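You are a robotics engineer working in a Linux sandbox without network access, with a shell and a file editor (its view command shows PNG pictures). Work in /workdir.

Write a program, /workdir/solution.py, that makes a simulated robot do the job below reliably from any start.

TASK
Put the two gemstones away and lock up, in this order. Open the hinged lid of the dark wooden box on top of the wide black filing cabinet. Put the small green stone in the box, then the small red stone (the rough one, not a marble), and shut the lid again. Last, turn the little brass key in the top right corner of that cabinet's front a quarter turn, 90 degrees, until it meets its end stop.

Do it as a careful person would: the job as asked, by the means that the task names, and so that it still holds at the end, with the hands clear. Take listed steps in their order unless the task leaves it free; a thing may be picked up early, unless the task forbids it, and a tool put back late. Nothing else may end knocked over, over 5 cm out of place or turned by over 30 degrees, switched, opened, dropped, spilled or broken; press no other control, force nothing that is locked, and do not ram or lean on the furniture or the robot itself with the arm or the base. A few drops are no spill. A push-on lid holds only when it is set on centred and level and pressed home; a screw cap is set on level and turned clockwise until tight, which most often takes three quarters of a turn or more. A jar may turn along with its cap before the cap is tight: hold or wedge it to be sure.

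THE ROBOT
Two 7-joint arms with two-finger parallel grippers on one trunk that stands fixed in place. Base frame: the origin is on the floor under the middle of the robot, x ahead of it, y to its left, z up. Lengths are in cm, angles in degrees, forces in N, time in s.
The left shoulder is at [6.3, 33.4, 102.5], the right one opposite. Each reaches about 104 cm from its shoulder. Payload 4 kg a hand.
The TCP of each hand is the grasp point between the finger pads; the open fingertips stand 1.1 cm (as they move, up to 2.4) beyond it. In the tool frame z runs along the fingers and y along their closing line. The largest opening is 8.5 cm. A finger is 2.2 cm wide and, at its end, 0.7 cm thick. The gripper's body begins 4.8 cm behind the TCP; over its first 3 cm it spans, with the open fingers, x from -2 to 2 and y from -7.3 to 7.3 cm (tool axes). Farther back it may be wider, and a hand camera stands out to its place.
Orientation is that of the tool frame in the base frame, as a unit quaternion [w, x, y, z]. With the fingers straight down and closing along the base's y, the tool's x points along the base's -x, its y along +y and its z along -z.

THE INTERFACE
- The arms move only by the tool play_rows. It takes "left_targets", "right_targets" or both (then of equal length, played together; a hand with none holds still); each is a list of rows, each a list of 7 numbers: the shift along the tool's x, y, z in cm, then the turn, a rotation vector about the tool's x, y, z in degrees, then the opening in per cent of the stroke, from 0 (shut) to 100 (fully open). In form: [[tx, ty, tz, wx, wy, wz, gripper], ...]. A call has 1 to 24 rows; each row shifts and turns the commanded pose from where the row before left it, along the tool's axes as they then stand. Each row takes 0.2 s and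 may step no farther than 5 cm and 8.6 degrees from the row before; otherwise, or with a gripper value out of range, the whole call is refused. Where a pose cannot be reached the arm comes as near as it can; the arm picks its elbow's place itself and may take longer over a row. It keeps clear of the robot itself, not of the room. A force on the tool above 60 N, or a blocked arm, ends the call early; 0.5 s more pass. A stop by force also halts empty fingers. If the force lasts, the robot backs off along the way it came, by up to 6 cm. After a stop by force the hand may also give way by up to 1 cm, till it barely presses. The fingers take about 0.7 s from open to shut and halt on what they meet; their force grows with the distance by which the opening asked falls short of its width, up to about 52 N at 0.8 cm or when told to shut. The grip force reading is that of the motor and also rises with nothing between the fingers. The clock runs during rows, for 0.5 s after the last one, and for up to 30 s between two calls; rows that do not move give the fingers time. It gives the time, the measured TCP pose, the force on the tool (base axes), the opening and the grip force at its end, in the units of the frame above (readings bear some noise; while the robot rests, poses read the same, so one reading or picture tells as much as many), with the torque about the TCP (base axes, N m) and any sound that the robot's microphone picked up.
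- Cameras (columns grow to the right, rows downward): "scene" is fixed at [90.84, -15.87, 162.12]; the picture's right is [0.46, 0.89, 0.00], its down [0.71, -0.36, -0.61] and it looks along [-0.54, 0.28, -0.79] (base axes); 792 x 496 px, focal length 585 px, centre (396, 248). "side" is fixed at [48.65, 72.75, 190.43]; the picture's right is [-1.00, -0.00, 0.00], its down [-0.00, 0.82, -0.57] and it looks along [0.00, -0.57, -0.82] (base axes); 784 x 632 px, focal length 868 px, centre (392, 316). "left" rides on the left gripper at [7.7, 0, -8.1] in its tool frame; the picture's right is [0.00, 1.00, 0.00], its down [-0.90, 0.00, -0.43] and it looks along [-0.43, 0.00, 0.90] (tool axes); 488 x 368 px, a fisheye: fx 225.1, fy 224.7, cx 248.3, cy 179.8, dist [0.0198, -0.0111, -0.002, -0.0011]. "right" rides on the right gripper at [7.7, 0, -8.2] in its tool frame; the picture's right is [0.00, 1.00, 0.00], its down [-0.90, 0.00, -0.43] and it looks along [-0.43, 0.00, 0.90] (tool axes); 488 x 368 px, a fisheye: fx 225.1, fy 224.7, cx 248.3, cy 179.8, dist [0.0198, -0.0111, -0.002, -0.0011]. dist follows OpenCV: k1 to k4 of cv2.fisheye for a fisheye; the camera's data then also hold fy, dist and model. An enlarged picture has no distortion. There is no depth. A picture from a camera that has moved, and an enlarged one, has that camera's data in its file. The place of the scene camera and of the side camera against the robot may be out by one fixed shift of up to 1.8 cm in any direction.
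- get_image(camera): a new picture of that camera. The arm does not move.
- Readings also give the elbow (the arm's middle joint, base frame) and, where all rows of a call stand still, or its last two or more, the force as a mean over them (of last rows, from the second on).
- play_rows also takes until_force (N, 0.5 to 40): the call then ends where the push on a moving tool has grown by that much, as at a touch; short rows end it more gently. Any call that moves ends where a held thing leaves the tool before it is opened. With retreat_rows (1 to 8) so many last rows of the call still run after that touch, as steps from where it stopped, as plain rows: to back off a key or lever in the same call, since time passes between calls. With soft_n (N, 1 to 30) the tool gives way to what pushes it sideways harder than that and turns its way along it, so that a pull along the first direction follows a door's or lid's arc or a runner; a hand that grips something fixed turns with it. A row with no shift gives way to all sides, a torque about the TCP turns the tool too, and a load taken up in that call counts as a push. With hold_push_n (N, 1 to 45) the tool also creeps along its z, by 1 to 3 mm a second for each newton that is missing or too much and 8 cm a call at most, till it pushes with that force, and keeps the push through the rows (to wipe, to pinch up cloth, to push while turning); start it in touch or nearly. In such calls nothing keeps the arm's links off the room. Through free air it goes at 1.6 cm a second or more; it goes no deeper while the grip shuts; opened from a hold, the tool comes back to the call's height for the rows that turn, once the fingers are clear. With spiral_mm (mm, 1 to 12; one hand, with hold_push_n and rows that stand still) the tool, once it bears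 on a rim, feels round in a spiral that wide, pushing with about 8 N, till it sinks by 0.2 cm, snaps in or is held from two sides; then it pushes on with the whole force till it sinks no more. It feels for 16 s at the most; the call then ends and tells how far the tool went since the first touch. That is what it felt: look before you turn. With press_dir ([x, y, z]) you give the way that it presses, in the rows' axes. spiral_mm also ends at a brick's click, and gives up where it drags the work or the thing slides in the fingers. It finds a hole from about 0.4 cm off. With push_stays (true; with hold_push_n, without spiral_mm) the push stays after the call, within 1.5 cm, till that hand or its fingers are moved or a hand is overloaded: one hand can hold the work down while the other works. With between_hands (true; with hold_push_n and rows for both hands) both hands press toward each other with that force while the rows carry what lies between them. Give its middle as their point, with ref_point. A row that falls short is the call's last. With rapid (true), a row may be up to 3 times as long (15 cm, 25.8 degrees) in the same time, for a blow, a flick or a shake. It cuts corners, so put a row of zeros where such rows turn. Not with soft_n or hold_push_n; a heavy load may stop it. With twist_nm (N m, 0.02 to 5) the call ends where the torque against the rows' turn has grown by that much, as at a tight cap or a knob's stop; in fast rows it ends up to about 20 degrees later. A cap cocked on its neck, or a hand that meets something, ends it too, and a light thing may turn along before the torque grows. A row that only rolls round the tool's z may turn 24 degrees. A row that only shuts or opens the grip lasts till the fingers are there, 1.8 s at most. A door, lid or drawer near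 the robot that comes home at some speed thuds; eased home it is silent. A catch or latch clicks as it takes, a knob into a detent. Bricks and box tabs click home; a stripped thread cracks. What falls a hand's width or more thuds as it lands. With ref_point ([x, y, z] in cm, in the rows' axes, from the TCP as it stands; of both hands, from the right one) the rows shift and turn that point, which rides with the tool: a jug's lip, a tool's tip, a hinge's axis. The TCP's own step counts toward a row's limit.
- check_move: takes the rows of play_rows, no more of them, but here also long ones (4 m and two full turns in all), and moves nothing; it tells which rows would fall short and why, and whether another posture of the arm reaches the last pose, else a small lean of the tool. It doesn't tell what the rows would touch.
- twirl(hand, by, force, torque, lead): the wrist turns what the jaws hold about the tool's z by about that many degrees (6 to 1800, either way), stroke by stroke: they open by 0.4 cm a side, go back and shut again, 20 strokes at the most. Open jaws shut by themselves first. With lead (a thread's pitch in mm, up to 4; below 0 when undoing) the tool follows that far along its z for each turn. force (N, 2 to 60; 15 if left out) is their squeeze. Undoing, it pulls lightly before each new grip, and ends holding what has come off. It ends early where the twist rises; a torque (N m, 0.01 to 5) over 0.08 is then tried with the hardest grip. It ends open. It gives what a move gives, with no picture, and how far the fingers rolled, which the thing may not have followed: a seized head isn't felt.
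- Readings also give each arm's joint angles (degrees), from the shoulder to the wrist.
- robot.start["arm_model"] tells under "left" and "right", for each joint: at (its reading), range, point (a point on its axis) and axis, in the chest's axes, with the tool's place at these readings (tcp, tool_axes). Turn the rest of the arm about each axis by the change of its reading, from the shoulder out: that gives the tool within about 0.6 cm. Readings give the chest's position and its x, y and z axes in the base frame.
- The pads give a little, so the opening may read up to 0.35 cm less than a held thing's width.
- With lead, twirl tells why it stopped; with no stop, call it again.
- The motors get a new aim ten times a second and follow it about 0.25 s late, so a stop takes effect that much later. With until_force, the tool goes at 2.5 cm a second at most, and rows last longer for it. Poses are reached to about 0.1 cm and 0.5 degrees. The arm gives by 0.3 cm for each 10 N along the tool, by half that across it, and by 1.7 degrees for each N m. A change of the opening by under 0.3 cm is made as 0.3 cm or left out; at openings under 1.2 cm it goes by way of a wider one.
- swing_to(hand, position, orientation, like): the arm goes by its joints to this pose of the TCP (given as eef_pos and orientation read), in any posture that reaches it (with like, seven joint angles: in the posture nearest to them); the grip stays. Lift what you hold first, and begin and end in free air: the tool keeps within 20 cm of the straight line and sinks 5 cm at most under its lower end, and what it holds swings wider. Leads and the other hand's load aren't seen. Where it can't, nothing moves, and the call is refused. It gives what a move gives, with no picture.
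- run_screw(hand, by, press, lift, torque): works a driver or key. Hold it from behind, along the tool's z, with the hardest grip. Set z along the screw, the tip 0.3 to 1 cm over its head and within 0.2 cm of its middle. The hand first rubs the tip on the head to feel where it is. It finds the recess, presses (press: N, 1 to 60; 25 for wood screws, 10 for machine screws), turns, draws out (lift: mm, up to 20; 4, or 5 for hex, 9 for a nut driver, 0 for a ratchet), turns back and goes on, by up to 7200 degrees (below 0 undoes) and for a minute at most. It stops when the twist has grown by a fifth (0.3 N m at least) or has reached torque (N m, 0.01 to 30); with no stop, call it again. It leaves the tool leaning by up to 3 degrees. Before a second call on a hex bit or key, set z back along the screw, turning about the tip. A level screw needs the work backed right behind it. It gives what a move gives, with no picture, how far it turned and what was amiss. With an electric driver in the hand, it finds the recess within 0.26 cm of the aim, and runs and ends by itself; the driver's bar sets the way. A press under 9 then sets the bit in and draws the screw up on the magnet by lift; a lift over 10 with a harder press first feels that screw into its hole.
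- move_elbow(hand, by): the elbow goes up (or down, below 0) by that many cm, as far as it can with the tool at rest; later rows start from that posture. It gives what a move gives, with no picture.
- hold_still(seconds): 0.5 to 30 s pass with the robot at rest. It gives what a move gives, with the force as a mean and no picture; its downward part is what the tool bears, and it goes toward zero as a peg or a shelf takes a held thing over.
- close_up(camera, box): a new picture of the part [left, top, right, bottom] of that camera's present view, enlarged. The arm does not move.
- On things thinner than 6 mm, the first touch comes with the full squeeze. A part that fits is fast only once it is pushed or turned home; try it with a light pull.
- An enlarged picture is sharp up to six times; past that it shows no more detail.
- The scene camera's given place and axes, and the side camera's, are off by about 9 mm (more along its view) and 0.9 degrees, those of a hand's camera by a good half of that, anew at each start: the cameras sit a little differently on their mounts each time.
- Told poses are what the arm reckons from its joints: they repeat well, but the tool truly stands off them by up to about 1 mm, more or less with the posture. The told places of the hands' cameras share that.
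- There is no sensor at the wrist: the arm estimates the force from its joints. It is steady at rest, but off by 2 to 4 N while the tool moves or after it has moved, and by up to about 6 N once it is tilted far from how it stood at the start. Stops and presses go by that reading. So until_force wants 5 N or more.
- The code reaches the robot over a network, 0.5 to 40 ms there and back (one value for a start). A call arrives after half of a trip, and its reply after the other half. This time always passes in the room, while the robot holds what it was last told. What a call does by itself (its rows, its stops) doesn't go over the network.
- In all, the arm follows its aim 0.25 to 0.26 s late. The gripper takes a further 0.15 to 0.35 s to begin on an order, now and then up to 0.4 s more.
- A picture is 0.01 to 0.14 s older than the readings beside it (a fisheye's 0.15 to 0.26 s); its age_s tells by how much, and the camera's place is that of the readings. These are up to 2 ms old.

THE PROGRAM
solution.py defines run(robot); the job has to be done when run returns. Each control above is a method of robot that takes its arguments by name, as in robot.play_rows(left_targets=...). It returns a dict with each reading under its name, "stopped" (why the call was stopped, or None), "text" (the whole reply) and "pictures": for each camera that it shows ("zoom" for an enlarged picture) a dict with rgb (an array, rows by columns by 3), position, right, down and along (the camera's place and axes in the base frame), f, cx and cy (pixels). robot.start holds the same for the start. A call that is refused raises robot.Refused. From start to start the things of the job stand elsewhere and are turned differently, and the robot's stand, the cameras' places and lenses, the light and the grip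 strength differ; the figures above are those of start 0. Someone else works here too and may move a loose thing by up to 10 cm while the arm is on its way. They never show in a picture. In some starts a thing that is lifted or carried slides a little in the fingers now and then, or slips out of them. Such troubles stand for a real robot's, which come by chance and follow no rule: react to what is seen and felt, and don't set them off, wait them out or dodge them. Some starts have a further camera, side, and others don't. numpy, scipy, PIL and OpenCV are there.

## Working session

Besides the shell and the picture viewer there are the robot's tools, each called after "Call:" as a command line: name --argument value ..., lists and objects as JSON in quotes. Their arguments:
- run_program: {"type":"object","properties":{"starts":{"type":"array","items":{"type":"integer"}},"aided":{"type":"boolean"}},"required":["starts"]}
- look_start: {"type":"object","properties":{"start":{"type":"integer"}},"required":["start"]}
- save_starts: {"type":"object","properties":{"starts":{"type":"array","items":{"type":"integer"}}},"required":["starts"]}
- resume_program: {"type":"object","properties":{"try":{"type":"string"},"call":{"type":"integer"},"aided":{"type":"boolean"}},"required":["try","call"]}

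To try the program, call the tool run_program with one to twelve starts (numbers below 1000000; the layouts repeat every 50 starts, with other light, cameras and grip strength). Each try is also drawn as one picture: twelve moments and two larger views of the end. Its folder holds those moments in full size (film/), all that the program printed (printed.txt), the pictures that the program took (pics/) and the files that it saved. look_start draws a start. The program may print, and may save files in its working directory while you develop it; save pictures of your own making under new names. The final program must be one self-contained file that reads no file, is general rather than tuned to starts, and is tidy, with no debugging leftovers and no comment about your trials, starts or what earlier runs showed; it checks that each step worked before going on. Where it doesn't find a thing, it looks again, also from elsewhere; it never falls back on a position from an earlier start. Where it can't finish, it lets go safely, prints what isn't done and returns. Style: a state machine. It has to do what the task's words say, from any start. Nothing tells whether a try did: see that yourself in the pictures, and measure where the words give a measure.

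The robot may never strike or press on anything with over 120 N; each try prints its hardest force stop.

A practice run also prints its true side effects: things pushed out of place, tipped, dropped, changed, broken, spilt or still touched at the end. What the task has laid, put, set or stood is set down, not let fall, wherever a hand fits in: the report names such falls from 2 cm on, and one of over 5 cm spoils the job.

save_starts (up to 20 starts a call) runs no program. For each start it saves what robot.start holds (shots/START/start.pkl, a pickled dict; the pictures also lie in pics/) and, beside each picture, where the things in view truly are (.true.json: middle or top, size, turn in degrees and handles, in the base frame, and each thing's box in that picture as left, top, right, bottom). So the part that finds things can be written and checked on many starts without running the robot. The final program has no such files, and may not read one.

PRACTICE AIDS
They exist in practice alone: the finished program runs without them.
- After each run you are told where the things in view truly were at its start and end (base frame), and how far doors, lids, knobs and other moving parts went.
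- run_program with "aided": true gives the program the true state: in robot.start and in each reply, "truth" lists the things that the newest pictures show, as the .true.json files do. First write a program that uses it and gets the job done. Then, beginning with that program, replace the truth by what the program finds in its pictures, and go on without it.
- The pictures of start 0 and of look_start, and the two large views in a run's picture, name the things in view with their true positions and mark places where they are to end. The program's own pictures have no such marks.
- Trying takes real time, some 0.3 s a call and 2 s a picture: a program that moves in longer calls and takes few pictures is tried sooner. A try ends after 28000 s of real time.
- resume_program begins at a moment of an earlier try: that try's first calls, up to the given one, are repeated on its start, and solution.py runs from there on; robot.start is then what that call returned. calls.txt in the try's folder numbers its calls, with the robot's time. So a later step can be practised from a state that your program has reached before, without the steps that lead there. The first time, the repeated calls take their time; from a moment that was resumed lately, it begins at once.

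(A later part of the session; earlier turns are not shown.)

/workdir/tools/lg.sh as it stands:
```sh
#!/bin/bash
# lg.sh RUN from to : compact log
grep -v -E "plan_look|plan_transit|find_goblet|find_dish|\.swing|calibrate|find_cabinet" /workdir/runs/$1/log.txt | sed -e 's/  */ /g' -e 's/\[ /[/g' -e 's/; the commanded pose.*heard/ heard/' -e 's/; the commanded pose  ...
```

Call:
run_program --starts '[57,66,67,68,69,70,71,73,74,75]' --aided true

```text
start 57: the program ran to its end; ended at 371 s after 229 calls; force stops 0; side effects: none; picture: runs/022_start57/film.png
truly, at the start (base frame, cm): keepsake box lid middle [81.2, -16.1, 82.8], turned to -0.0 degrees (shut 0.0, open 100.0); malachite stone middle [58.7, -9.9, 72.9], turned -30.0 degrees; keepsake box middle [81.2, -16.1, 77.0], turned -26.0 degrees; jasper stone middle [56.3, -3.8, 72.9], turned 113.0 degrees; filing cabinet key middle [48.9, -18.5, 70.1], turned to -0.0 degrees (shut 0.0, open 90.0); marble middle [55.9, 19.0, 73.2], turned 0.0 degrees; marble middle [55.9, 21.0, 73.2], turned 0.0 degrees; marble middle [57.7, 20.0, 73.2], turned 0.0 degrees; small dish middle [56.5, 20.0, 72.9], turned 0.0 degrees
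truly, at the end (base frame, cm): keepsake box lid middle [81.8, -14.8, 82.8], turned to -0.0 degrees (shut 0.0, open 100.0); malachite stone middle [85.4, -13.0, 73.8], turned 13.0 degrees; keepsake box middle [81.9, -14.8, 77.0], turned -26.0 degrees; jasper stone middle [85.1, -16.8, 73.6], turned -59.0 degrees; filing cabinet key middle [48.9, -18.5, 70.1], turned to 90.0 degrees (shut 0.0, open 90.0)
truly, parts that move: keepsake box lid turns from 0 (shut) to 100 (open) degrees: -0 at the start, -0 to 92.4 on the way, -0 at the end; filing cabinet key turns from 0 (shut) to 90 (open) degrees: -0 at the start, -0 to 90 on the way, 90 at the end; wide filing cabinet upper drawer slides from 0 (shut) to 496 (open) mm: 0 at the start, 0 to 0 on the way, 0 at the end; fan speed dial turns from 0 (shut) to 120 (open) degrees: -0 at the start, -0 to -0 on the way, -0 at the end; fan light switch turns from 0 (shut) to 50 (open) degrees: 50 at the start, 50 to 50 on the way, 50 at the end; downlight switch turns from 0 (shut) to 50 (open) degrees: 50 at the start, 50 to 50 on the way, 50 at the end
pick_stone: the stone is not in the fingers
stow_stone: the right arm was stopped on its way (stopped (right hand): the held thing left the tool; the commanded pose is now the measured one)
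Done.

start 66: the program ran to its end; ended at 393 s after 238 calls; force stops 0; side effects: none; picture: runs/022_start66/film.png
truly, at the start (base frame, cm): keepsake box lid middle [66.4, -5.6, 82.8], turned to -0.0 degrees (shut 0.0, open 100.0); malachite stone middle [75.3, 25.7, 72.9], turned 110.0 degrees; keepsake box middle [66.4, -5.6, 77.0], turned -110.0 degrees; jasper stone middle [73.1, 7.4, 72.9], turned 41.0 degrees; filing cabinet key middle [53.9, -8.5, 70.1], turned to -0.0 degrees (shut 0.0, open 90.0)
truly, at the end (base frame, cm): keepsake box lid middle [66.3, -5.5, 82.8], turned to -0.0 degrees (shut 0.0, open 100.0); malachite stone middle [67.2, -8.5, 73.8], turned 98.0 degrees; keepsake box middle [66.3, -5.5, 77.0], turned -110.0 degrees; jasper stone middle [68.3, -4.9, 73.7], turned 90.0 degrees; filing cabinet key middle [53.9, -8.5, 70.1], turned to 90.0 degrees (shut 0.0, open 90.0)
truly, parts that move: keepsake box lid turns from 0 (shut) to 100 (open) degrees: -0 at the start, -0 to 97 on the way, -0 at the end; filing cabinet key turns from 0 (shut) to 90 (open) degrees: -0 at the start, -0 to 90 on the way, 90 at the end; wide filing cabinet upper drawer slides from 0 (shut) to 496 (open) mm: 0 at the start, 0 to 0 on the way, 0 at the end; narrow filing cabinet top drawer slides from 0 (shut) to 368 (open) mm: 0 at the start, 0 to 0 on the way, 0 at the end
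open_lid: the box is not where it was
pick_stone: the green stone is not where it was
Done.

start 67: the program ran to its end; ended at 311 s after 184 calls; force stops 0; side effects: none; picture: runs/022_start67/film.png
truly, at the start (base frame, cm): keepsake box lid middle [77.0, -6.2, 82.8], turned to -0.0 degrees (shut 0.0, open 100.0); malachite stone middle [65.3, 16.4, 72.9], turned -114.0 degrees; keepsake box middle [77.0, -6.2, 77.0], turned 94.0 degrees; jasper stone middle [64.4, 4.0, 72.9], turned -63.0 degrees; filing cabinet key middle [58.9, -13.5, 70.1], turned to -0.0 degrees (shut 0.0, open 90.0)
truly, at the end (base frame, cm): keepsake box lid middle [77.0, -6.2, 82.8], turned to -0.0 degrees (shut 0.0, open 100.0); malachite stone middle [77.8, -3.9, 73.6], turned -142.0 degrees; keepsake box middle [77.0, -6.2, 77.0], turned 94.0 degrees; jasper stone middle [79.7, -7.9, 73.7], turned 152.0 degrees; filing cabinet key middle [58.9, -13.5, 70.1], turned to 90.0 degrees (shut 0.0, open 90.0)
truly, parts that move: keepsake box lid turns from 0 (shut) to 100 (open) degrees: -0 at the start, -0 to 97.4 on the way, -0 at the end; filing cabinet key turns from 0 (shut) to 90 (open) degrees: -0 at the start, -0 to 90 on the way, 90 at the end; wide filing cabinet upper drawer slides from 0 (shut) to 496 (open) mm: 0 at the start, 0 to 0 on the way, 0 at the end
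Done.

start 68: the program ran to its end; ended at 359 s after 220 calls; force stops 0; side effects: none; picture: runs/022_start68/film.png
truly, at the start (base frame, cm): keepsake box lid middle [87.3, -10.5, 82.8], turned to -0.0 degrees (shut 0.0, open 100.0); malachite stone middle [68.3, -1.8, 72.9], turned -71.0 degrees; keepsake box middle [87.3, -10.5, 77.0], turned -178.0 degrees; jasper stone middle [70.9, 12.8, 72.9], turned -174.0 degrees; filing cabinet key middle [48.9, -13.5, 70.1], turned to -0.0 degrees (shut 0.0, open 90.0)
truly, at the end (base frame, cm): keepsake box lid middle [85.0, -10.4, 82.8], turned to -0.0 degrees (shut 0.0, open 100.0); malachite stone middle [88.1, -8.7, 73.8], turned -143.0 degrees; keepsake box middle [85.0, -10.5, 77.0], turned -179.0 degrees; jasper stone middle [86.4, -11.8, 73.7], turned -143.0 degrees; filing cabinet key middle [48.9, -13.5, 70.1], turned to 90.0 degrees (shut 0.0, open 90.0)
truly, parts that move: keepsake box lid turns from 0 (shut) to 100 (open) degrees: -0 at the start, -0 to 97.1 on the way, -0 at the end; filing cabinet key turns from 0 (shut) to 90 (open) degrees: -0 at the start, -0 to 90 on the way, 90 at the end; wide filing cabinet upper drawer slides from 0 (shut) to 496 (open) mm: 0 at the start, 0 to 0 on the way, 0 at the end
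Done.

start 69: the program ran to its end; ended at 321 s after 189 calls; force stops 0; side effects: none; picture: runs/022_start69/film.png
truly, at the start (base frame, cm): keepsake box lid middle [64.1, -11.5, 82.8], turned to -0.0 degrees (shut 0.0, open 100.0); malachite stone middle [61.4, 10.5, 72.9], turned 42.0 degrees; keepsake box middle [64.1, -11.5, 77.0], turned 62.0 degrees; jasper stone middle [91.9, 13.7, 72.9], turned 8.0 degrees; filing cabinet key middle [53.9, -18.5, 70.1], turned to -0.0 degrees (shut 0.0, open 90.0)
truly, at the end (base frame, cm): keepsake box lid middle [64.2, -11.4, 82.8], turned to -0.0 degrees (shut 0.0, open 100.0); malachite stone middle [62.9, -8.5, 73.8], turned 98.0 degrees; keepsake box middle [64.2, -11.4, 77.0], turned 61.0 degrees; jasper stone middle [65.6, -14.2, 73.7], turned 124.0 degrees; filing cabinet key middle [53.9, -18.5, 70.1], turned to 90.0 degrees (shut 0.0, open 90.0)
truly, parts that move: keepsake box lid turns from 0 (shut) to 100 (open) degrees: -0 at the start, -0 to 97.3 on the way, -0 at the end; filing cabinet key turns from 0 (shut) to 90 (open) degrees: -0 at the start, -0 to 90 on the way, 90 at the end; wide filing cabinet upper drawer slides from 0 (shut) to 496 (open) mm: 0 at the start, 0 to 0 on the way, 0 at the end; narrow filing cabinet top drawer slides from 0 (shut) to 368 (open) mm: 0 at the start, 0 to 0 on the way, 0 at the end
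Done.

start 70: the program ran to its end; ended at 310 s after 187 calls; force stops 0; side effects: none; picture: runs/022_start70/film.png
truly, at the start (base frame, cm): keepsake box lid middle [71.8, -8.7, 82.8], turned to -0.0 degrees (shut 0.0, open 100.0); malachite stone middle [69.3, 10.4, 72.9], turned 116.0 degrees; keepsake box middle [71.8, -8.7, 77.0], turned 54.0 degrees; jasper stone middle [84.6, 14.0, 72.9], turned 178.0 degrees; filing cabinet key middle [58.9, -18.5, 70.1], turned to -0.0 degrees (shut 0.0, open 90.0)
truly, at the end (base frame, cm): keepsake box lid middle [71.8, -8.6, 82.8], turned to -0.0 degrees (shut 0.0, open 100.0); malachite stone middle [74.4, -8.0, 73.7], turned 165.0 degrees; keepsake box middle [71.8, -8.6, 77.0], turned 54.0 degrees; jasper stone middle [70.4, -7.9, 73.6], turned -179.0 degrees; filing cabinet key middle [58.9, -18.5, 70.1], turned to 90.0 degrees (shut 0.0, open 90.0)
truly, parts that move: keepsake box lid turns from 0 (shut) to 100 (open) degrees: -0 at the start, -0 to 97.4 on the way, -0 at the end; filing cabinet key turns from 0 (shut) to 90 (open) degrees: -0 at the start, -0 to 90 on the way, 90 at the end; wide filing cabinet upper drawer slides from 0 (shut) to 496 (open) mm: 0 at the start, 0 to 0 on the way, 0 at the end
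Done.

start 71: the program ran to its end; ended at 302 s after 185 calls; force stops 0; side effects: none; picture: runs/022_start71/film.png
truly, at the start (base frame, cm): keepsake box lid middle [66.3, -10.3, 82.8], turned to -0.0 degrees (shut 0.0, open 100.0); malachite stone middle [65.9, 6.2, 72.9], turned 48.0 degrees; keepsake box middle [66.3, -10.3, 77.0], turned 89.0 degrees; jasper stone middle [86.9, 20.3, 72.9], turned -119.0 degrees; filing cabinet key middle [58.9, -13.5, 70.1], turned to -0.0 degrees (shut 0.0, open 90.0)
truly, at the end (base frame, cm): keepsake box lid middle [66.4, -10.0, 82.8], turned to -0.0 degrees (shut 0.0, open 100.0); malachite stone middle [65.6, -8.4, 73.7], turned 37.0 degrees; keepsake box middle [66.4, -10.0, 77.0], turned 90.0 degrees; jasper stone middle [67.3, -12.1, 73.6], turned 151.0 degrees; filing cabinet key middle [58.9, -13.5, 70.1], turned to 90.0 degrees (shut 0.0, open 90.0)
truly, parts that move: keepsake box lid turns from 0 (shut) to 100 (open) degrees: -0 at the start, -0 to 96.7 on the way, -0 at the end; filing cabinet key turns from 0 (shut) to 90 (open) degrees: -0 at the start, -0 to 90 on the way, 90 at the end; wide filing cabinet upper drawer slides from 0 (shut) to 496 (open) mm: 0 at the start, 0 to 0 on the way, 0 at the end; narrow filing cabinet top drawer slides from 0 (shut) to 368 (open) mm: 0 at the start, 0 to 0 on the way, 0 at the end
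Done.

start 73: the program ran to its end; ended at 327 s after 204 calls; force stops 0; side effects: none; picture: runs/022_start73/film.png
truly, at the start (base frame, cm): keepsake box lid middle [68.4, 0.2, 82.8], turned to -0.0 degrees (shut 0.0, open 100.0); malachite stone middle [61.5, 16.6, 72.9], turned 25.0 degrees; keepsake box middle [68.4, 0.2, 77.0], turned 89.0 degrees; jasper stone middle [57.5, 10.4, 72.9], turned -123.0 degrees; filing cabinet key middle [48.9, -13.5, 70.1], turned to -0.0 degrees (shut 0.0, open 90.0)
truly, at the end (base frame, cm): keepsake box lid middle [68.5, 0.3, 82.8], turned to -0.0 degrees (shut 0.0, open 100.0); malachite stone middle [70.8, 2.6, 73.7], turned 25.0 degrees; keepsake box middle [68.5, 0.3, 77.0], turned 89.0 degrees; jasper stone middle [68.4, 0.6, 73.7], turned 126.0 degrees; filing cabinet key middle [48.9, -13.5, 70.1], turned to 90.0 degrees (shut 0.0, open 90.0)
truly, parts that move: keepsake box lid turns from 0 (shut) to 100 (open) degrees: -0 at the start, -0 to 96.2 on the way, -0 at the end; filing cabinet key turns from 0 (shut) to 90 (open) degrees: -0 at the start, -0 to 90 on the way, 90 at the end; wide filing cabinet upper drawer slides from 0 (shut) to 496 (open) mm: 0 at the start, 0 to 0 on the way, 0 at the end
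pick_stone: the green stone is not where it was
Done.

start 74: the program ran to its end; ended at 301 s after 179 calls; force stops 0; side effects: none; picture: runs/022_start74/film.png
truly, at the start (base frame, cm): keepsake box lid middle [66.9, -11.5, 82.8], turned to -0.0 degrees (shut 0.0, open 100.0); malachite stone middle [59.6, 1.8, 72.9], turned -27.0 degrees; keepsake box middle [66.9, -11.5, 77.0], turned 82.0 degrees; jasper stone middle [79.2, 18.0, 72.9], turned -18.0 degrees; filing cabinet key middle [53.9, -13.5, 70.1], turned to -0.0 degrees (shut 0.0, open 90.0)
truly, at the end (base frame, cm): keepsake box lid middle [66.9, -11.4, 82.8], turned to -0.0 degrees (shut 0.0, open 100.0); malachite stone middle [69.2, -9.1, 73.8], turned -143.0 degrees; keepsake box middle [66.8, -11.4, 77.0], turned 82.0 degrees; jasper stone middle [66.3, -12.6, 73.6], turned -78.0 degrees; filing cabinet key middle [53.9, -13.5, 70.1], turned to 90.0 degrees (shut 0.0, open 90.0)
truly, parts that move: keepsake box lid turns from 0 (shut) to 100 (open) degrees: -0 at the start, -0 to 98.6 on the way, -0 at the end; filing cabinet key turns from 0 (shut) to 90 (open) degrees: -0 at the start, -0 to 90 on the way, 90 at the end; wide filing cabinet upper drawer slides from 0 (shut) to 496 (open) mm: 0 at the start, 0 to 0 on the way, 0 at the end
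Done.

start 75: the program ran to its end; ended at 279 s after 178 calls; force stops 0; side effects: none; picture: runs/022_start75/film.png
truly, at the start (base frame, cm): keepsake box lid middle [83.6, -10.3, 82.8], turned to -0.0 degrees (shut 0.0, open 100.0); malachite stone middle [67.1, 13.6, 72.9], turned 36.0 degrees; keepsake box middle [83.6, -10.3, 77.0], turned -74.0 degrees; jasper stone middle [82.3, 13.6, 72.9], turned -42.0 degrees; filing cabinet key middle [58.9, -13.5, 70.1], turned to -0.0 degrees (shut 0.0, open 90.0)
truly, at the end (base frame, cm): keepsake box lid middle [83.5, -10.2, 82.8], turned to -0.0 degrees (shut 0.0, open 100.0); malachite stone middle [86.2, -7.3, 73.8], turned 37.0 degrees; keepsake box middle [83.6, -10.2, 77.0], turned -73.0 degrees; jasper stone middle [85.5, -11.9, 73.6], turned -29.0 degrees; filing cabinet key middle [58.9, -13.5, 70.1], turned to 90.0 degrees (shut 0.0, open 90.0)
truly, parts that move: keepsake box lid turns from 0 (shut) to 100 (open) degrees: -0 at the start, -0 to 91.1 on the way, -0 at the end; filing cabinet key turns from 0 (shut) to 90 (open) degrees: -0 at the start, -0 to 90 on the way, 90 at the end; wide filing cabinet upper drawer slides from 0 (shut) to 496 (open) mm: 0 at the start, 0 to 0 on the way, 0 at the end
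Done.
```

```bash
cd /workdir; for d in runs/022_start*; do echo "$d $(awk '/TURN_KEY/{f=1} f' $d/log.txt | grep -E "track_key" | sed -e 's/.*\] \(-\?[0-9.]*\) err/\1 err/' | cut -c1-40) $(awk '/TURN_KEY/{f=1} f' $d/log.txt | grep -E "\.rows . [0-9]+ g0 " | sed -e 's/.*T \[\([^,]*\),.*gap \([0-9.]*\) [0-9.]* *\(s\?\).*/\2(\1)\3/' | tr '\n' ' ') $(grep find_key $d/log.txt | tail -1 | sed -e 's/.*\] \(-\?[0-9.]*\) err.*/\1/')"; done; tools/lg.sh 022_start66 1 45
```

```text
runs/022_start57 1.9 err[0.19 0.06 0.16] now -0.0 0.6s sc 0.24(0.27) 0.24(-0.33) 0.24(-0.22) 0.24(-0.49) 0.24(-0.44) 0.29(-1.37) 0.4(-0.74)  93.6
runs/022_start66 0.5 err[ 0.22 -0.01  0.02] now -0.0 0.8s 0.24(0.01) 0.24(-0.42) 0.24(-0.64) 0.24(-0.45) 0.24(-0.47) 0.24(-1.12) 0.4(-1.35)  88.7
runs/022_start67 2.3 err[ 0.15 -0.    0.11] now -0.0 0.7s 0.24(-0.25) 0.24(0.26) 0.24(0.14) 0.24(0.07) 0.24(-0.17) 0.33(-0.58)  92.7
runs/022_start68 0.6 err[ 0.06 -0.07  0.21] now -0.0 0.9s 0.23(0.03) 0.23(-0.51) 0.23(-0.37) 0.23(-0.55) 0.23(-0.61) 0.23(-0.93) 0.36(-1.12)  90.1
runs/022_start69 0.9 err[ 0.17 -0.15  0.12] now -0.0 0.7s 0.25(0.24) 0.25(-0.13) 0.25(0.1) 0.25(0.06) 0.25(0.01) 0.28(-0.56) 0.43(-0.72)  93.8
runs/022_start70 0.5 err[ 0.18 -0.01  0.06] now -0.0 0.7s 0.24(-0.05) 0.24(-0.29) 0.24(-0.43) 0.24(-0.53) 0.24(-0.53) 0.29(-0.96) 0.35(-1.11)  95.0
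runs/022_start71 0.4 err[0.2  0.02 0.12] now -0.0 0.8s sc 0.23(0.01) 0.23(-0.05) 0.23(-0.05) 0.23(-0.03) 0.23(0.02) 0.23(-0.89) 0.41(-1.23)  92.1
runs/022_start73 2.4 err[ 0.19  0.02 -0.02] now -0.0 1.0s 0.24(-0.17) 0.24(-0.3) 0.24(-0.4) 0.24(-0.46) 0.24(-0.93) 0.32(-1.3)  87.8
runs/022_start74 0.2 err[0.18 0.07 0.09] now -0.0 1.0s sc 0.25(-0.56) 0.25(-1.23) 0.25(-1.05) 0.25(-1.08) 0.25(-1.25) 0.25(-1.67) 0.4(-2.13)  89.9
runs/022_start75 2.1 err[ 0.87 -0.1   0.22] now -0.0 0.7s 0.61(0.58) 0.61(0.39) 0.23(0.15) 0.23(0.07) 0.23(-0.15) 0.23(-0.19) 0.23(-0.32) 0.3(-0.62)  89.6
 0.0 #0 PREPARE
 10.7 #3 .rows r 1 g0 F [1.5, -1.4, 1.2] T [0.12, 0.28, 0.05] gap 0.0 41.6 
 13.5 #6 .rows r 1 g100 F [1.4, -1.6, 1.1] T [0.15, 0.27, 0.06] gap 8.53 0.0 
 14.6 #8 fit_mount ([0.04 -0.89 0.98], 0.95) 0.8s 
 27.6 #13 .rows l 1 g0 F [1.6, -0.4, 2.8] T [0.06, 0.55, -0.04] gap 0.0 42.3 
 30.1 #16 .rows l 1 g100 F [1.6, -0.4, 2.7] T [0.06, 0.54, -0.03] gap 8.53 0.1 
 31.2 #18 fit_mount ([0.13 -0.08 -0.4 ], 0.79) 0.7s 
 33.0 #20 SURVEY
 41.7 #27 find_box [4] Box true[66.4 -5.6 160.1 0. ] err[-0. 0.1 0.6 0. ] tab[0.05 -0.01 0. ] 1.5s score [1.04]
 41.7 #27 find_stone [5] [75.41 25.52 72.92] green true [75.3, 25.7, 72.9] 110.0 0.0s 
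 41.7 #27 find_stone [6] [73.11 7.28 72.92] red true [73.1, 7.4, 72.9] 41.0 0.0s 
 41.7 #27 INSPECT
 47.1 #31 track_box [7] Box true[66.4 -5.6 160.1 0. ] err[-0. 0. 0.1 0. ] tab[0.02 -0.03 0. ] 0.6s score [1.12]
 47.1 #31 JUDGE_BOX
 47.1 #31 handier_place None 2.0s 
 47.1 #31 OPEN_LID
 47.1 #31 plan_lid r Plan c1.0 gap4.2 (Pinch(roll=0.0, lean=0, pitches=((88.0), (114.0)), pivot=(14.87, 0.0, 0.31), bite=(0.8, 0.55)), 97) q[82. 68. 16. 99. 80. 75. 16.] 0.3s 
 56.7 #34 .rows r 1 g49 F [2.9, -3.9, 3.7] T [0.15, 0.73, 0.36] gap 4.24 0.0 
 57.7 #37 track_box [8] None 1.9s score [0.66 0.89]
 57.7 #37 TROUBLE the box is not where it was
 57.7 #37 RECOVER
 60.7 #38 INSPECT
 68.7 #41 .rows r 1 g100 F [0.3, -0.6, -0.7] T [0.13, -0.02, 0.02] gap 8.53 0.1 
 69.7 #44 track_box [9] Box true[66.4 -5.6 160.1 0. ] err[0. 0. 0.1 0. ] tab[-0. -0.02 0. ] 0.5s score [1.12]
 69.7 #44 JUDGE_BOX
 69.7 #44 handier_place None 1.6s 
 69.7 #44 OPEN_LID
 69.7 #44 plan_lid r Plan c1.0 gap4.2 (Pinch(roll=0.0, lean=0, pitches=((88.0), (114.0)), pivot=(14.87, 0.0, 0.31), bite=(0.8, 0.55)), 97) q[82. 68. 16. 99. 80. 75. 16.] 0.3s 
 79.5 #47 .rows r 1 g49 F [2.7, -3.9, 4.2] T [0.14, 0.62, 0.43] gap 4.24 0.1 
 80.6 #50 track_box [10] Box true[66.4 -5.6 160.1 0. ] err[0.1 0. 0.1 0. ] tab[-0.06 -0.01 0. ] 1.5s score [0.74 0.92]
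 83.3 #51 .rows r 3 g49 F [2.4, -3.3, 4.7] T [0.13, 0.79, 0.36] gap 4.24 0.0 
 84.3 #53 track_box [11] Box true[66.4 -5.6 160.1 0. ] err[0.1 0. 0.1 0. ] tab[-0.05 -0.02 0. ] 2.8s score [0.74 0.88]
 89.5 #55 .rows r 9 g49 F [2.6, -3.8, 5.2] T [0.01, 0.92, 0.33] gap 4.24 0.0 
 90.8 #56 .rows r 1 g33 F [2.7, -3.3, 5.1] T [0.05, 0.86, 0.32] gap 3.0 20.2 
 96.4 #57 .rows r 24 g33 F [0.1, -0.2, 1.4] T [-0.09, 0.02, 0.1] gap 3.0 20.4 
 97.5 #58 .rows r 1 g49 F [0.0, -0.8, 1.3] T [-0.1, 0.03, 0.12] gap 4.16 0.1 
 98.6 #59 .rows r 2 g49 F [0.0, -1.4, 1.0] T [0.15, 0.04, -0.08] gap 4.16 0.0 
 98.6 #59 INSPECT
 108.5 #61 .rows r 1 g100 F [1.0, -1.1, 1.2] T [0.09, 0.24, -0.04] gap 8.53 0.1 
 109.5 #64 track_box [12] Box true[66.5 -5.6 160.1 97. ] err[-0.1 -0. 0. 0.8] tab[-0.01 0.06 0.17] 1.5s score [1.03]
 109.5 #64 LOCATE_STONE
 114.3 #67 find_stone [13] [75.16 25.77 72.92] green true [75.3, 25.7, 72.9] 110.0 0.0s 
 114.3 #67 measure_stone [14] ([75.32 25.62 72.92], 114.00) green true [75.3, 25.7, 72.9] 110.0 0.0s 
 114.3 #67 PICK_STONE
 114.3 #67 plan_pick r Plan c8.9 gap5.5 1225 q[44. 74. -2. 29. 22. 41. -32.] green 0.1s 
```

```bash
cd /workdir; tools/lg.sh 022_start57 30 125
```

```text
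 88.2 #54 LOCATE_STONE
 93.5 #57 find_stone [11] [58.87 -9.85 72.92] green true [58.7, -9.9, 72.9] -30.0 0.0s 
 93.5 #57 measure_stone [12] ([58.67 -9.73 72.92], 158.00) green true [58.7, -9.9, 72.9] -30.0 0.0s 
 93.5 #57 PICK_STONE
 93.5 #57 plan_pick r Plan c0.8 gap5.0 812 q[26. 47. 4. 75. -4. 59. -43.] green 0.4s 
 93.5 #57 plan_stow r Plan c1.0 gap2.8 0.16717687849103616 q[12. 56. -1. 49. -2. 49. 7.] green 0.6s 
 100.4 #59 .rows r 1 g59 F [-1.0, -1.7, -0.5] T [0.06, -0.29, -0.06] gap 4.99 0.0 
 101.4 #61 find_stone [13] [58.87 -9.85 72.92] green true [58.7, -9.9, 72.9] -30.0 0.0s 
 102.6 #62 .rows r 3 g59 F [0.5, 0.1, 1.9] T [0.01, 0.16, 0.1] gap 4.99 0.0 
 104.5 #63 .rows r 7 g59 F [0.4, -2.5, -0.1] T [0.38, -0.1, 0.15] gap 4.99 0.2 
 105.6 #65 find_stone [14] [58.87 -9.85 72.92] green true [58.7, -9.9, 72.9] -30.0 0.0s 
 106.7 #66 .rows r 1 g33 F [0.5, -2.5, -0.1] T [0.37, -0.09, 0.15] gap 2.81 0.3 
 107.9 #67 .rows r 1 g0 F [0.6, -2.3, 0.3] T [0.38, -0.09, 0.15] gap 2.59 48.9 
 109.6 #68 .rows r 6 g0 F [-1.6, -0.9, -0.8] T [0.26, -0.22, -0.21] gap 2.59 0.7 
 109.6 #68 STOW_STONE
 109.6 #68 plan_stow r Plan c1.0 gap2.6 0.1560828761321 q[11. 53. -1. 58. -4. 46. 8.] green 0.7s 
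 119.5 #75 track_box [15] Box true[81.8 -14.9 -116. 92.4] err[0.1 0.2 -0.3 -0.8] tab[0.01 0.01 0.01] 1.6s score [0.83 0.82]
 122.6 #76 .rows r 4 g0 F [1.1, -2.1, -1.4] T [0.26, -0.15, 0.22] gap 2.56 48.8 
 126.6 #77 .rows r 16 g0 F [-0.4, -1.9, 1.8] T [0.15, -0.15, 0.42] gap 2.56 48.7 stopped in row 16 (right hand): the force on the tool changed by as much as was asked; the commanded pose now lies on the row's l
 127.8 #78 .rows r 1 g41 F [-0.2, -1.9, 1.3] T [0.16, -0.16, 0.42] gap 3.44 0.0 
 129.8 #79 .rows r 7 g41 F [1.2, -1.1, 1.1] T [0.27, 0.05, 0.08] gap 3.44 0.1 
 129.8 #79 INSPECT
 133.1 #81 .rows r 1 g100 F [-0.5, -0.8, 0.6] T [0.03, -0.06, 0.17] gap 8.52 0.1 
 134.1 #84 track_box [16] Box true[81.8 -14.9 -116. 92.4] err[0.2 0.3 -0.3 -1. ] tab[0.02 0.08 0.16] 1.9s score [0.87]
 134.1 #84 find_stowed [17] [85.77 -12.83 73.67] green true [85.4, -13.2, 73.8] 12.0 0.0s 
 134.1 #84 LOCATE_STONE
 139.7 #87 find_stone [18] [56.41 -3.59 72.92] red true [56.3, -3.8, 72.9] 113.0 0.0s 
 139.7 #87 measure_stone [19] ([56.32 -3.69 72.92], 112.00) red true [56.3, -3.8, 72.9] 113.0 0.0s 
 139.7 #87 PICK_STONE
 139.7 #87 plan_pick r Plan c0.3 gap5.5 20 q[30. 48. 1. 73. -0. 59. 82.] red 0.3s 
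 139.7 #87 plan_stow r Plan c3.5 gap3.1 0.3404040757998268 q[10. 64. -2. 29. -6. 74. 2.] red 0.6s 
 144.9 #89 .rows r 1 g65 F [-0.5, -1.3, 1.4] T [0.23, -0.21, -0.19] gap 5.52 0.0 
 146.0 #91 find_stone [20] [56.16 -3.58 72.92] red true [56.3, -3.8, 72.9] 113.0 0.0s 
 147.1 #92 .rows r 3 g65 F [1.7, -1.0, 2.4] T [0.11, 0.12, -0.23] gap 5.52 0.0 
 149.2 #93 .rows r 8 g65 F [-0.8, -0.7, 0.3] T [0.14, -0.16, 0.13] gap 5.52 0.1 
 150.3 #95 find_stone [21] [56.16 -3.58 72.92] red true [56.3, -3.8, 72.9] 113.0 0.0s 
 151.4 #96 .rows r 1 g48 F [-0.6, -0.8, 0.7] T [0.14, -0.13, 0.11] gap 4.12 0.1 
 152.8 #97 .rows r 1 g0 F [-0.4, -0.6, 1.2] T [0.13, -0.12, 0.08] gap 3.12 48.7 
 154.2 #98 .rows r 6 g0 F [-0.7, -2.6, -0.1] T [0.43, -0.33, -0.07] gap 0.0 26.1 stopped in row 6 (right hand): the held thing left the tool
 154.2 #98 TROUBLE the stone is not in the fingers
 154.2 #98 RECOVER
 155.3 #99 INSPECT
 161.4 #101 .rows r 1 g100 F [1.1, -1.1, -1.1] T [0.14, 0.02, 0.08] gap 8.52 0.1 
 162.4 #104 track_box [22] Box true[81.8 -14.9 -116. 92.4] err[0.2 0.4 -0.3 -1. ] tab[0.02 0.07 0.19] 1.7s score [0.86]
 162.4 #104 find_stowed [23] [85.77 -12.8 73.67] green true [85.4, -13.2, 73.8] 12.0 0.0s 
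 162.4 #104 find_stowed [24] None red true [57.9, -2.8, 72.9] 106.0 0.0s 
 162.4 #104 LOCATE_STONE
 168.3 #107 find_stone [25] [58.16 -2.6 72.92] red true [57.9, -2.8, 72.9] 106.0 0.0s 
 173.5 #111 find_stone [26] [57.91 -2.59 72.92] red true [57.9, -2.8, 72.9] 106.0 0.0s 
 173.5 #111 measure_stone [27] ([57.89 -2.71 72.92], 104.00) red true [57.9, -2.8, 72.9] 106.0 0.0s 
 173.5 #111 PICK_STONE
 173.5 #111 plan_pick r Plan c0.2 gap5.5 20 q[27. 51. -7. 68. 6. 62. 70.] red 0.3s 
 173.5 #111 plan_stow r Plan c3.5 gap3.1 0.34040407579979076 q[10. 64. -2. 29. -6. 74. 2.] red 0.6s 
 178.6 #113 .rows r 1 g65 F [0.2, -0.3, 0.6] T [0.1, 0.02, 0.03] gap 5.52 0.0 
 179.6 #115 find_stone [28] [57.66 -2.59 72.92] red true [57.9, -2.8, 72.9] 106.0 0.0s 
 180.8 #116 .rows r 3 g65 F [-0.5, -2.2, 0.6] T [0.35, -0.15, 0.11] gap 5.52 0.0 
 182.7 #117 .rows r 7 g65 F [2.0, -1.4, -0.1] T [0.12, 0.25, 0.12] gap 5.52 0.1 
 183.7 #119 find_stone [29] [57.91 -2.59 72.92] red true [57.9, -2.8, 72.9] 106.0 0.0s 
 184.9 #120 .rows r 1 g48 F [1.9, -1.3, -0.3] T [0.12, 0.24, 0.12] gap 4.12 0.0 
 186.2 #121 .rows r 1 g0 F [1.6, -1.2, 0.5] T [0.14, 0.15, 0.21] gap 3.12 48.3 
 188.0 #122 .rows r 6 g0 F [-0.4, -2.8, 0.5] T [0.52, -0.29, -0.07] gap 3.12 48.6 
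 188.0 #122 STOW_STONE
 188.0 #122 plan_stow r Plan c3.3 gap3.1 0.14870505984758597 q[11. 64. -8. 29. 4. 74. 1.] red 0.6s 
 196.4 #125 TROUBLE the right arm was stopped on its way (stopped (right hand): the held thing left the tool)
 196.4 #125 RECOVER
 197.4 #126 INSPECT
 200.6 #128 .rows r 1 g100 F [-0.4, -1.6, 1.2] T [0.12, -0.2, 0.21] gap 8.47 0.1 
 201.6 #131 track_box [30] Box true[81.8 -14.9 -116. 92.4] err[0.2 0.4 -0.3 -1.1] tab[0.02 0.08 0.16] 1.7s score [0.88]
 201.6 #131 find_stowed [31] [85.79 -12.8 73.67] green true [85.4, -13.2, 73.8] 12.0 0.0s 
 201.6 #131 find_stowed [32] None red true [57.8, 0.3, 72.9] 93.0 0.0s 
 201.6 #131 LOCATE_STONE
 207.4 #134 find_stone [33] [58.43 0.9 72.92] red true [57.8, 0.3, 72.9] 93.0 0.0s 
 212.4 #138 find_stone [34] [57.93 0.66 72.92] red true [57.8, 0.3, 72.9] 93.0 0.0s 
 212.4 #138 measure_stone [35] ([57.84 0.45 72.92], 90.00) red true [57.8, 0.3, 72.9] 93.0 0.0s 
 212.4 #138 PICK_STONE
 212.4 #138 plan_pick r Plan c0.2 gap5.5 20 q[29. 53. -8. 63. 7. 65. 53.] red 0.3s 
 212.4 #138 plan_stow r Plan c3.1 gap3.1 0.6050132254018253 q[25. 64. 8. 32. 13. 72. -96.] red 0.6s 
 216.7 #140 .rows r 1 g65 F [0.1, -1.7, 1.1] T [0.15, -0.11, 0.15] gap 5.47 0.0 
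 217.7 #142 find_stone [36] [57.93 0.66 72.92] red true [57.8, 0.3, 72.9] 93.0 0.0s 
 218.8 #143 .rows r 3 g65 F [2.5, -0.9, 1.0] T [0.09, 0.18, 0.07] gap 5.47 0.1 
 220.8 #144 .rows r 7 g65 F [0.5, -2.1, 0.2] T [0.28, 0.09, 0.25] gap 5.47 0.1 
 221.8 #146 find_stone [37] [57.93 0.91 72.92] red true [57.8, 0.3, 72.9] 93.0 0.0s 
 223.0 #147 .rows r 1 g48 F [0.6, -2.0, 0.2] T [0.27, 0.1, 0.26] gap 4.08 0.1 
 224.3 #148 .rows r 1 g0 F [0.5, -2.1, 0.6] T [0.28, 0.1, 0.26] gap 3.12 49.2 
 226.1 #149 .rows r 6 g0 F [0.5, -0.7, -1.0] T [0.05, -0.02, -0.01] gap 3.12 49.4 
 226.1 #149 STOW_STONE
 226.1 #149 plan_stow r Plan c3.2 gap3.1 0.616958049715944 q[23. 65. 9. 30. 14. 70. -96.] red 0.7s 
 240.7 #156 track_box [38] Box true[81.8 -14.9 -116. 92.4] err[0.3 0.4 -0.2 -1.2] tab[0.03 0.08 0.18] 2.0s score [0.79 0.83]
 244.3 #157 .rows r 5 g0 F [-0.3, -0.7, -1.2] T [-0.16, -0.2, 0.25] gap 3.12 48.3 
 248.0 #158 .rows r 16 g0 F [1.4, -1.1, 0.6] T [0.1, 0.06, 0.24] gap 3.12 48.7 
 249.1 #159 .rows r 1 g47 F [1.4, -1.0, 1.1] T [0.1, 0.05, 0.24] gap 4.0 0.0 
 251.3 #160 .rows r 8 g47 F [1.1, -0.6, -0.7] T [0.09, -0.02, 0.03] gap 4.0 0.0 
 251.3 #160 INSPECT
 257.5 #162 .rows r 1 g100 F [-0.5, -3.0, 1.8] T [0.33, -0.2, 0.21] gap 8.47 0.2 
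 258.5 #165 track_box [39] Box true[81.8 -14.9 -116. 92.4] err[0.2 0.2 -0.8 -1. ] tab[0.02 0.15 0.02] 1.9s score [0.85]
 258.5 #165 find_stowed [40] [85.87 -12.94 73.67] green true [85.4, -13.2, 73.8] 12.0 0.0s 
```

```bash
cd /workdir; sed -n 68,243p src/40_finding.py; grep -h "track_box" runs/02[12]_*/log.txt runs/019*/log.txt | grep -o "score \[[0-9. ]* [0-9. ]*\]" | awk '{gsub(/[\[\]]/," "); if (NF==3) print $2}' | sort -n | head -20 | tr '\n' ' '
```

```text
    return standing(values) if agreeing > 0.15 else None


def box_from(values):
    return Box(standing(values), values[..., 3])


def box_values(box):
    return np.array([*box.frame[:2, 3], heading_of(box.frame), box.angle])


def box_evidence(views, values):
    """How much the pictures look like a box with each of these places, headings and lid angles."""
    boxes = box_from(values)
    lids = boxes.lid_frame() @ shift(LID_MIDDLE)
    square = np.array([[-1, -1, 1], [1, -1, 1], [1, 1, 1], [-1, 1, 1], [-1, -1, 1.0]])
    square = pieces(np.stack([square[:-1], square[1:]], 1), 2)
    edges = np.concatenate([carry(lids, square * LID_HALF), carry(lids, square[:6] * LID_HALF * [1, 1, -1]),
                            carry(boxes.frame, square[:6] * [BOX_HALF, BOX_HALF, BOX_HEIGHT])], 1)
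    wood = apply(lids, plane(np.eye(4), *[np.linspace(-5.5, 5.5, 4)] * 2).reshape(-1, 3))
    tabs = apply(boxes.lid_frame(), TAB_MIDDLE + 0.15 * X)
    total = 0
    for view in views:
        steps = edge_steps(view.soft_tones, view.project(edges), 2.5 if view.lens is not None else 7)
        total = (total + 2 * (np.tanh(steps / 0.15) * view.sees(edges.mean(-2))).mean(-1)
                 + (np.tanh((view.at(view.soft_tones[..., RED], wood) - 0.03) / 0.08) * view.sees(wood)).mean(-1)
                 + 0.7 * ramp(view.at(view.soft_tones[..., YELLOW], tabs), 0.04, 0.2) * view.sees(tabs))
    return total / len(views)


def shown_edges(view, box):
    """The edges of the body, the lid and the tab that a view shows, each in its block's frame."""
    solid = [block.grown(-0.04 - 0.6 * max(block.rounding)) for block in box.blocks()]
    parts = [pieces(block.edges(view.eye, outline_only=count == 1), count)
             for block, count in zip(box.blocks(), (4, 7, 1))]
    if box.angle > 20:
        inner = pieces([[(BOX_HALF - BOX_WALL, y, BOX_HEIGHT / 2) for y in (-5.4, 5.4)]], 4)
        parts[0] = np.concatenate([parts[0], *carry(spin(Z, np.arange(0, 360, 90.0)), inner)])
    return [edges[in_sight(view, carry(block.frame, edges), solid)] for block, edges in zip(box.blocks(), parts)]


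def edge_pixels(view, parts, values, slip=(0, 0, 0)):
    """Where the edges lie in a view whose camera stands off its told place by slip."""
    edges = [carry(block.frame, edges) for block, edges in zip(box_from(values).blocks(), parts)]
    return view.project(np.concatenate(edges, -3), view.pose @ shift(slip))


def shows_tab(view, box):
    return view.sees(apply(box.tab().frame, np.outer([-1, 0, 1], Y)), [box.body(), box.lid()]).all()


def tab_contrast(view, box, values):
    """By how much a tab placed by the values is yellower than what lies round it, if the view shows the box's tab."""
    inner = np.outer([-1, 0, 1], Y)
    outer = pieces(box.tab().grown(0.35).edges(view.eye, outline_only=True), 2).mean(1)
    frames, yellow = box_from(values).tab().frame, view.tones[..., YELLOW]
    contrast = view.at(yellow, apply(frames, inner)).mean(-1) - view.at(yellow, apply(frames, outer)).mean(-1)
    return contrast * shows_tab(view, box)


def colour_score(views, box):
    """How well the colours suit a box: a brass tab on a lid of even, reddish wood."""
    lid, wood = box.lid(), []
    for view in views:
        points = plane(lid.frame, *[np.linspace(-6.3, 6.3, 7)] * 2, 0.8 * np.sign(lid.local(view.eye)[2]))
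        tones = view.at(view.soft_tones, points)[view.sees(points, [box.body().grown(-0.3)])]
        if len(tones) > 7:
            even = np.linalg.norm(tones - np.median(tones, 0), axis=1) < 0.2
            wood.append(np.mean(even * ramp(tones[:, RED] - tones[:, YELLOW], 0, 0.05)))
    brass = [ramp(tab_contrast(view, box, box_values(box)), 0.03, 0.2) for view in views if shows_tab(view, box)]
    return 0.15 * max(brass, default=0.5) + 0.2 * np.mean(wood or 0.5)


def fit_box(views, box, play):
    """Refines a box by the edges of its body, lid and tab; also gives a score, about 1 for a good fit.

    Each camera may stand a little off its told place, the more so the farther it is from the tab.
    """
    def pixels(k, parts, values):
        return edge_pixels(views[k], parts, values[:4], values[4 + 3 * k:7 + 3 * k])

    def outlines(values):
        shown = [shown_edges(view, box_from(values)) for view in views]
        return [(views[k].tones, functools.partial(pixels, k, [body, lid, np.tile(tab, (3, 1, 1))]))
                for k, (body, lid, tab) in enumerate(shown)]

    tab = place_of(box.tab().frame)
    slips = [0.002 * np.linalg.norm(view.eye - tab) * (X + Y) + 0.1 * Z for view in views]
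    reaches = np.geomspace(max(3, play * max(view.scale(tab) for view in views)), 1.5, 3)
    values, agreeing = fit_edges(outlines, np.pad(box_values(box), (0, 3 * len(views))),
                                 np.concatenate([[0.5, 0.5, 2.0, 3.0 if box.angle else 1e-3], *slips]), reaches)
    found = Box(standing(values), values[3] if box.angle else 0.0)
    possible = not box.angle or LID_STAYS[0] < found.angle < LID_STAYS[1]
    return found, possible * (agreeing + colour_score(views, found))


def fit_rough_box(views, guess):
    """As fit_box, from values that may be out by a few cm, and by quarter turns if the lid is shut."""
    def rate(values):
        return -box_evidence(views, values)

    values = refine(rate, guess, [1, 1, 5, 8 * (guess[3] > 0)], rounds=5, count=60)[0][0]
    turns = values + np.outer([0] if guess[3] else [0, 90, 180, 270], [0, 0, 1, 0])
    return fit_box(views, box_from(turns[rate(turns).argmin()]), 0.5)


def nearby_boxes(views, box, play=1.5):
    """Places near a box's that suit the views: first its tab is placed, then the box is swung about the tab."""
    shown = [shown_edges(view, box) for view in views]

    def rate(values, parts):
        total = 0
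        for view, edges in zip(views, shown):
            total = total + np.tanh(tab_contrast(view, box, values) / 0.15)
            edges = [some if wanted else some[:0] for some, wanted in zip(edges, parts)]
            if sum(map(len, edges)):
                width = max(1.5, 0.15 * view.scale(place_of(box.tab().frame)))
                contrasts = edge_steps(view.tones, edge_pixels(view, edges, values), width)
                total = total + 2 * np.tanh(contrasts / 0.15).mean(-1)
        return total

    steps = np.linspace(-play, play, 25)
    moved = box_values(box) + np.stack(grid(steps, steps, [0], [0]), -1)
    astray = np.linalg.norm(moved - box_values(box), axis=1) / play
    scores = rate(moved, (False, True, True)) - 0.15 * len(views) * astray
    for row, column in peaks(scores.reshape(25, 25) + 9, 3, 3):
        values = moved[25 * row + column]
        swung = values + np.stack(grid([0], [0], np.arange(-6, 7), np.arange(-9, 10) if box.angle else [0]), -1)
        swung[:, :2] += (place_of(box_from(values).tab().frame) - place_of(box_from(swung).tab().frame))[:, :2]
        yield box_from(swung[rate(swung, (True, True, True)).argmax()])


def best_fit(fits):
    return max(fits, key=lambda fit: fit[1])


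def track_box(views, box, earlier=(), angles=()):
    """The box, if it stands about as given, or with its lid near one of the angles.

    Unless it has been moved since, earlier views of it count too.
    """
    found, score = best_fit([fit_box(views, guess, 0.2) for guess in [box, *nearby_boxes(views, box)]]
                            + [fit_rough_box(views, [*box_values(box)[:3], angle]) for angle in angles])
    if earlier:
        unmoved = best_fit(fit_box([*views, *earlier], guess, 0.2) for guess in (box, found))[0]
        tabs_apart = views[-1].across(*(place_of(each.tab().frame) for each in (found, unmoved)))
        if tabs_apart < 0.5 or fit_box(views, unmoved, 0.1)[1] > score - 0.12:
            found = unmoved
    return found if score > (0.58 if found.angle else 0.7) else None


def likely_boxes(views, scene, angle):
    """A few places and headings at which the lid would cover a patch of dark wood."""
    spots = over_top(scene.cabinet, 0, 1.5, rim=-3.0).reshape(-1, 3)
    spots = spots[clearance(spots[:, None] + Z, BOX_HALF - 1, scene.clutter.get("goblet", [])) > 0]
    index, headings = grid(np.arange(len(spots)), np.arange(0, 360 if angle else 90, 12.0))
    trials = np.column_stack([spots[index, :2], headings, np.full(len(index), angle)])
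    across, sideways = grid(*[(-9, -5.5, 0, 5.5, 9)] * 2)
    beyond = np.maximum(abs(across), abs(sideways)) > 7
    points = apply(box_from(trials).lid_frame() @ shift(LID_MIDDLE), np.stack([across, sideways, 0 * across], -1))
    wood = sum(ramp(view.at(view.soft_tones @ np.float32([0, 1, -1]) * view.open, points), 0, 0.08) for view in views)
    scores = wood[:, ~beyond].mean(1) - 0.6 * wood[:, beyond].mean(1)
    for _ in range(8):
        best = trials[scores.argmax()]
        scores[(np.abs((trials - best + 180) % 360 - 180) < [5, 5, 40, 1]).all(1)] = -9
        yield best


def find_box(views, scene, angles):
    """The box anywhere on the top, with its lid near one of these angles."""
    guesses = [guess for angle in angles for guess in likely_boxes(views, scene, angle)]
    guesses += [[*box_values(scene.box)[:3], angle] for angle in angles if scene.box]
    box, score = best_fit(fit_rough_box(views, guess) for guess in guesses)
    return box if score > (0.68 if box.angle else 0.78) else None


0.61 0.61 0.63 0.64 0.65 0.66 0.66 0.66 0.67 0.67 0.67 0.68 0.69 0.69 0.71 0.71 0.71 0.72 0.72 0.72 
```

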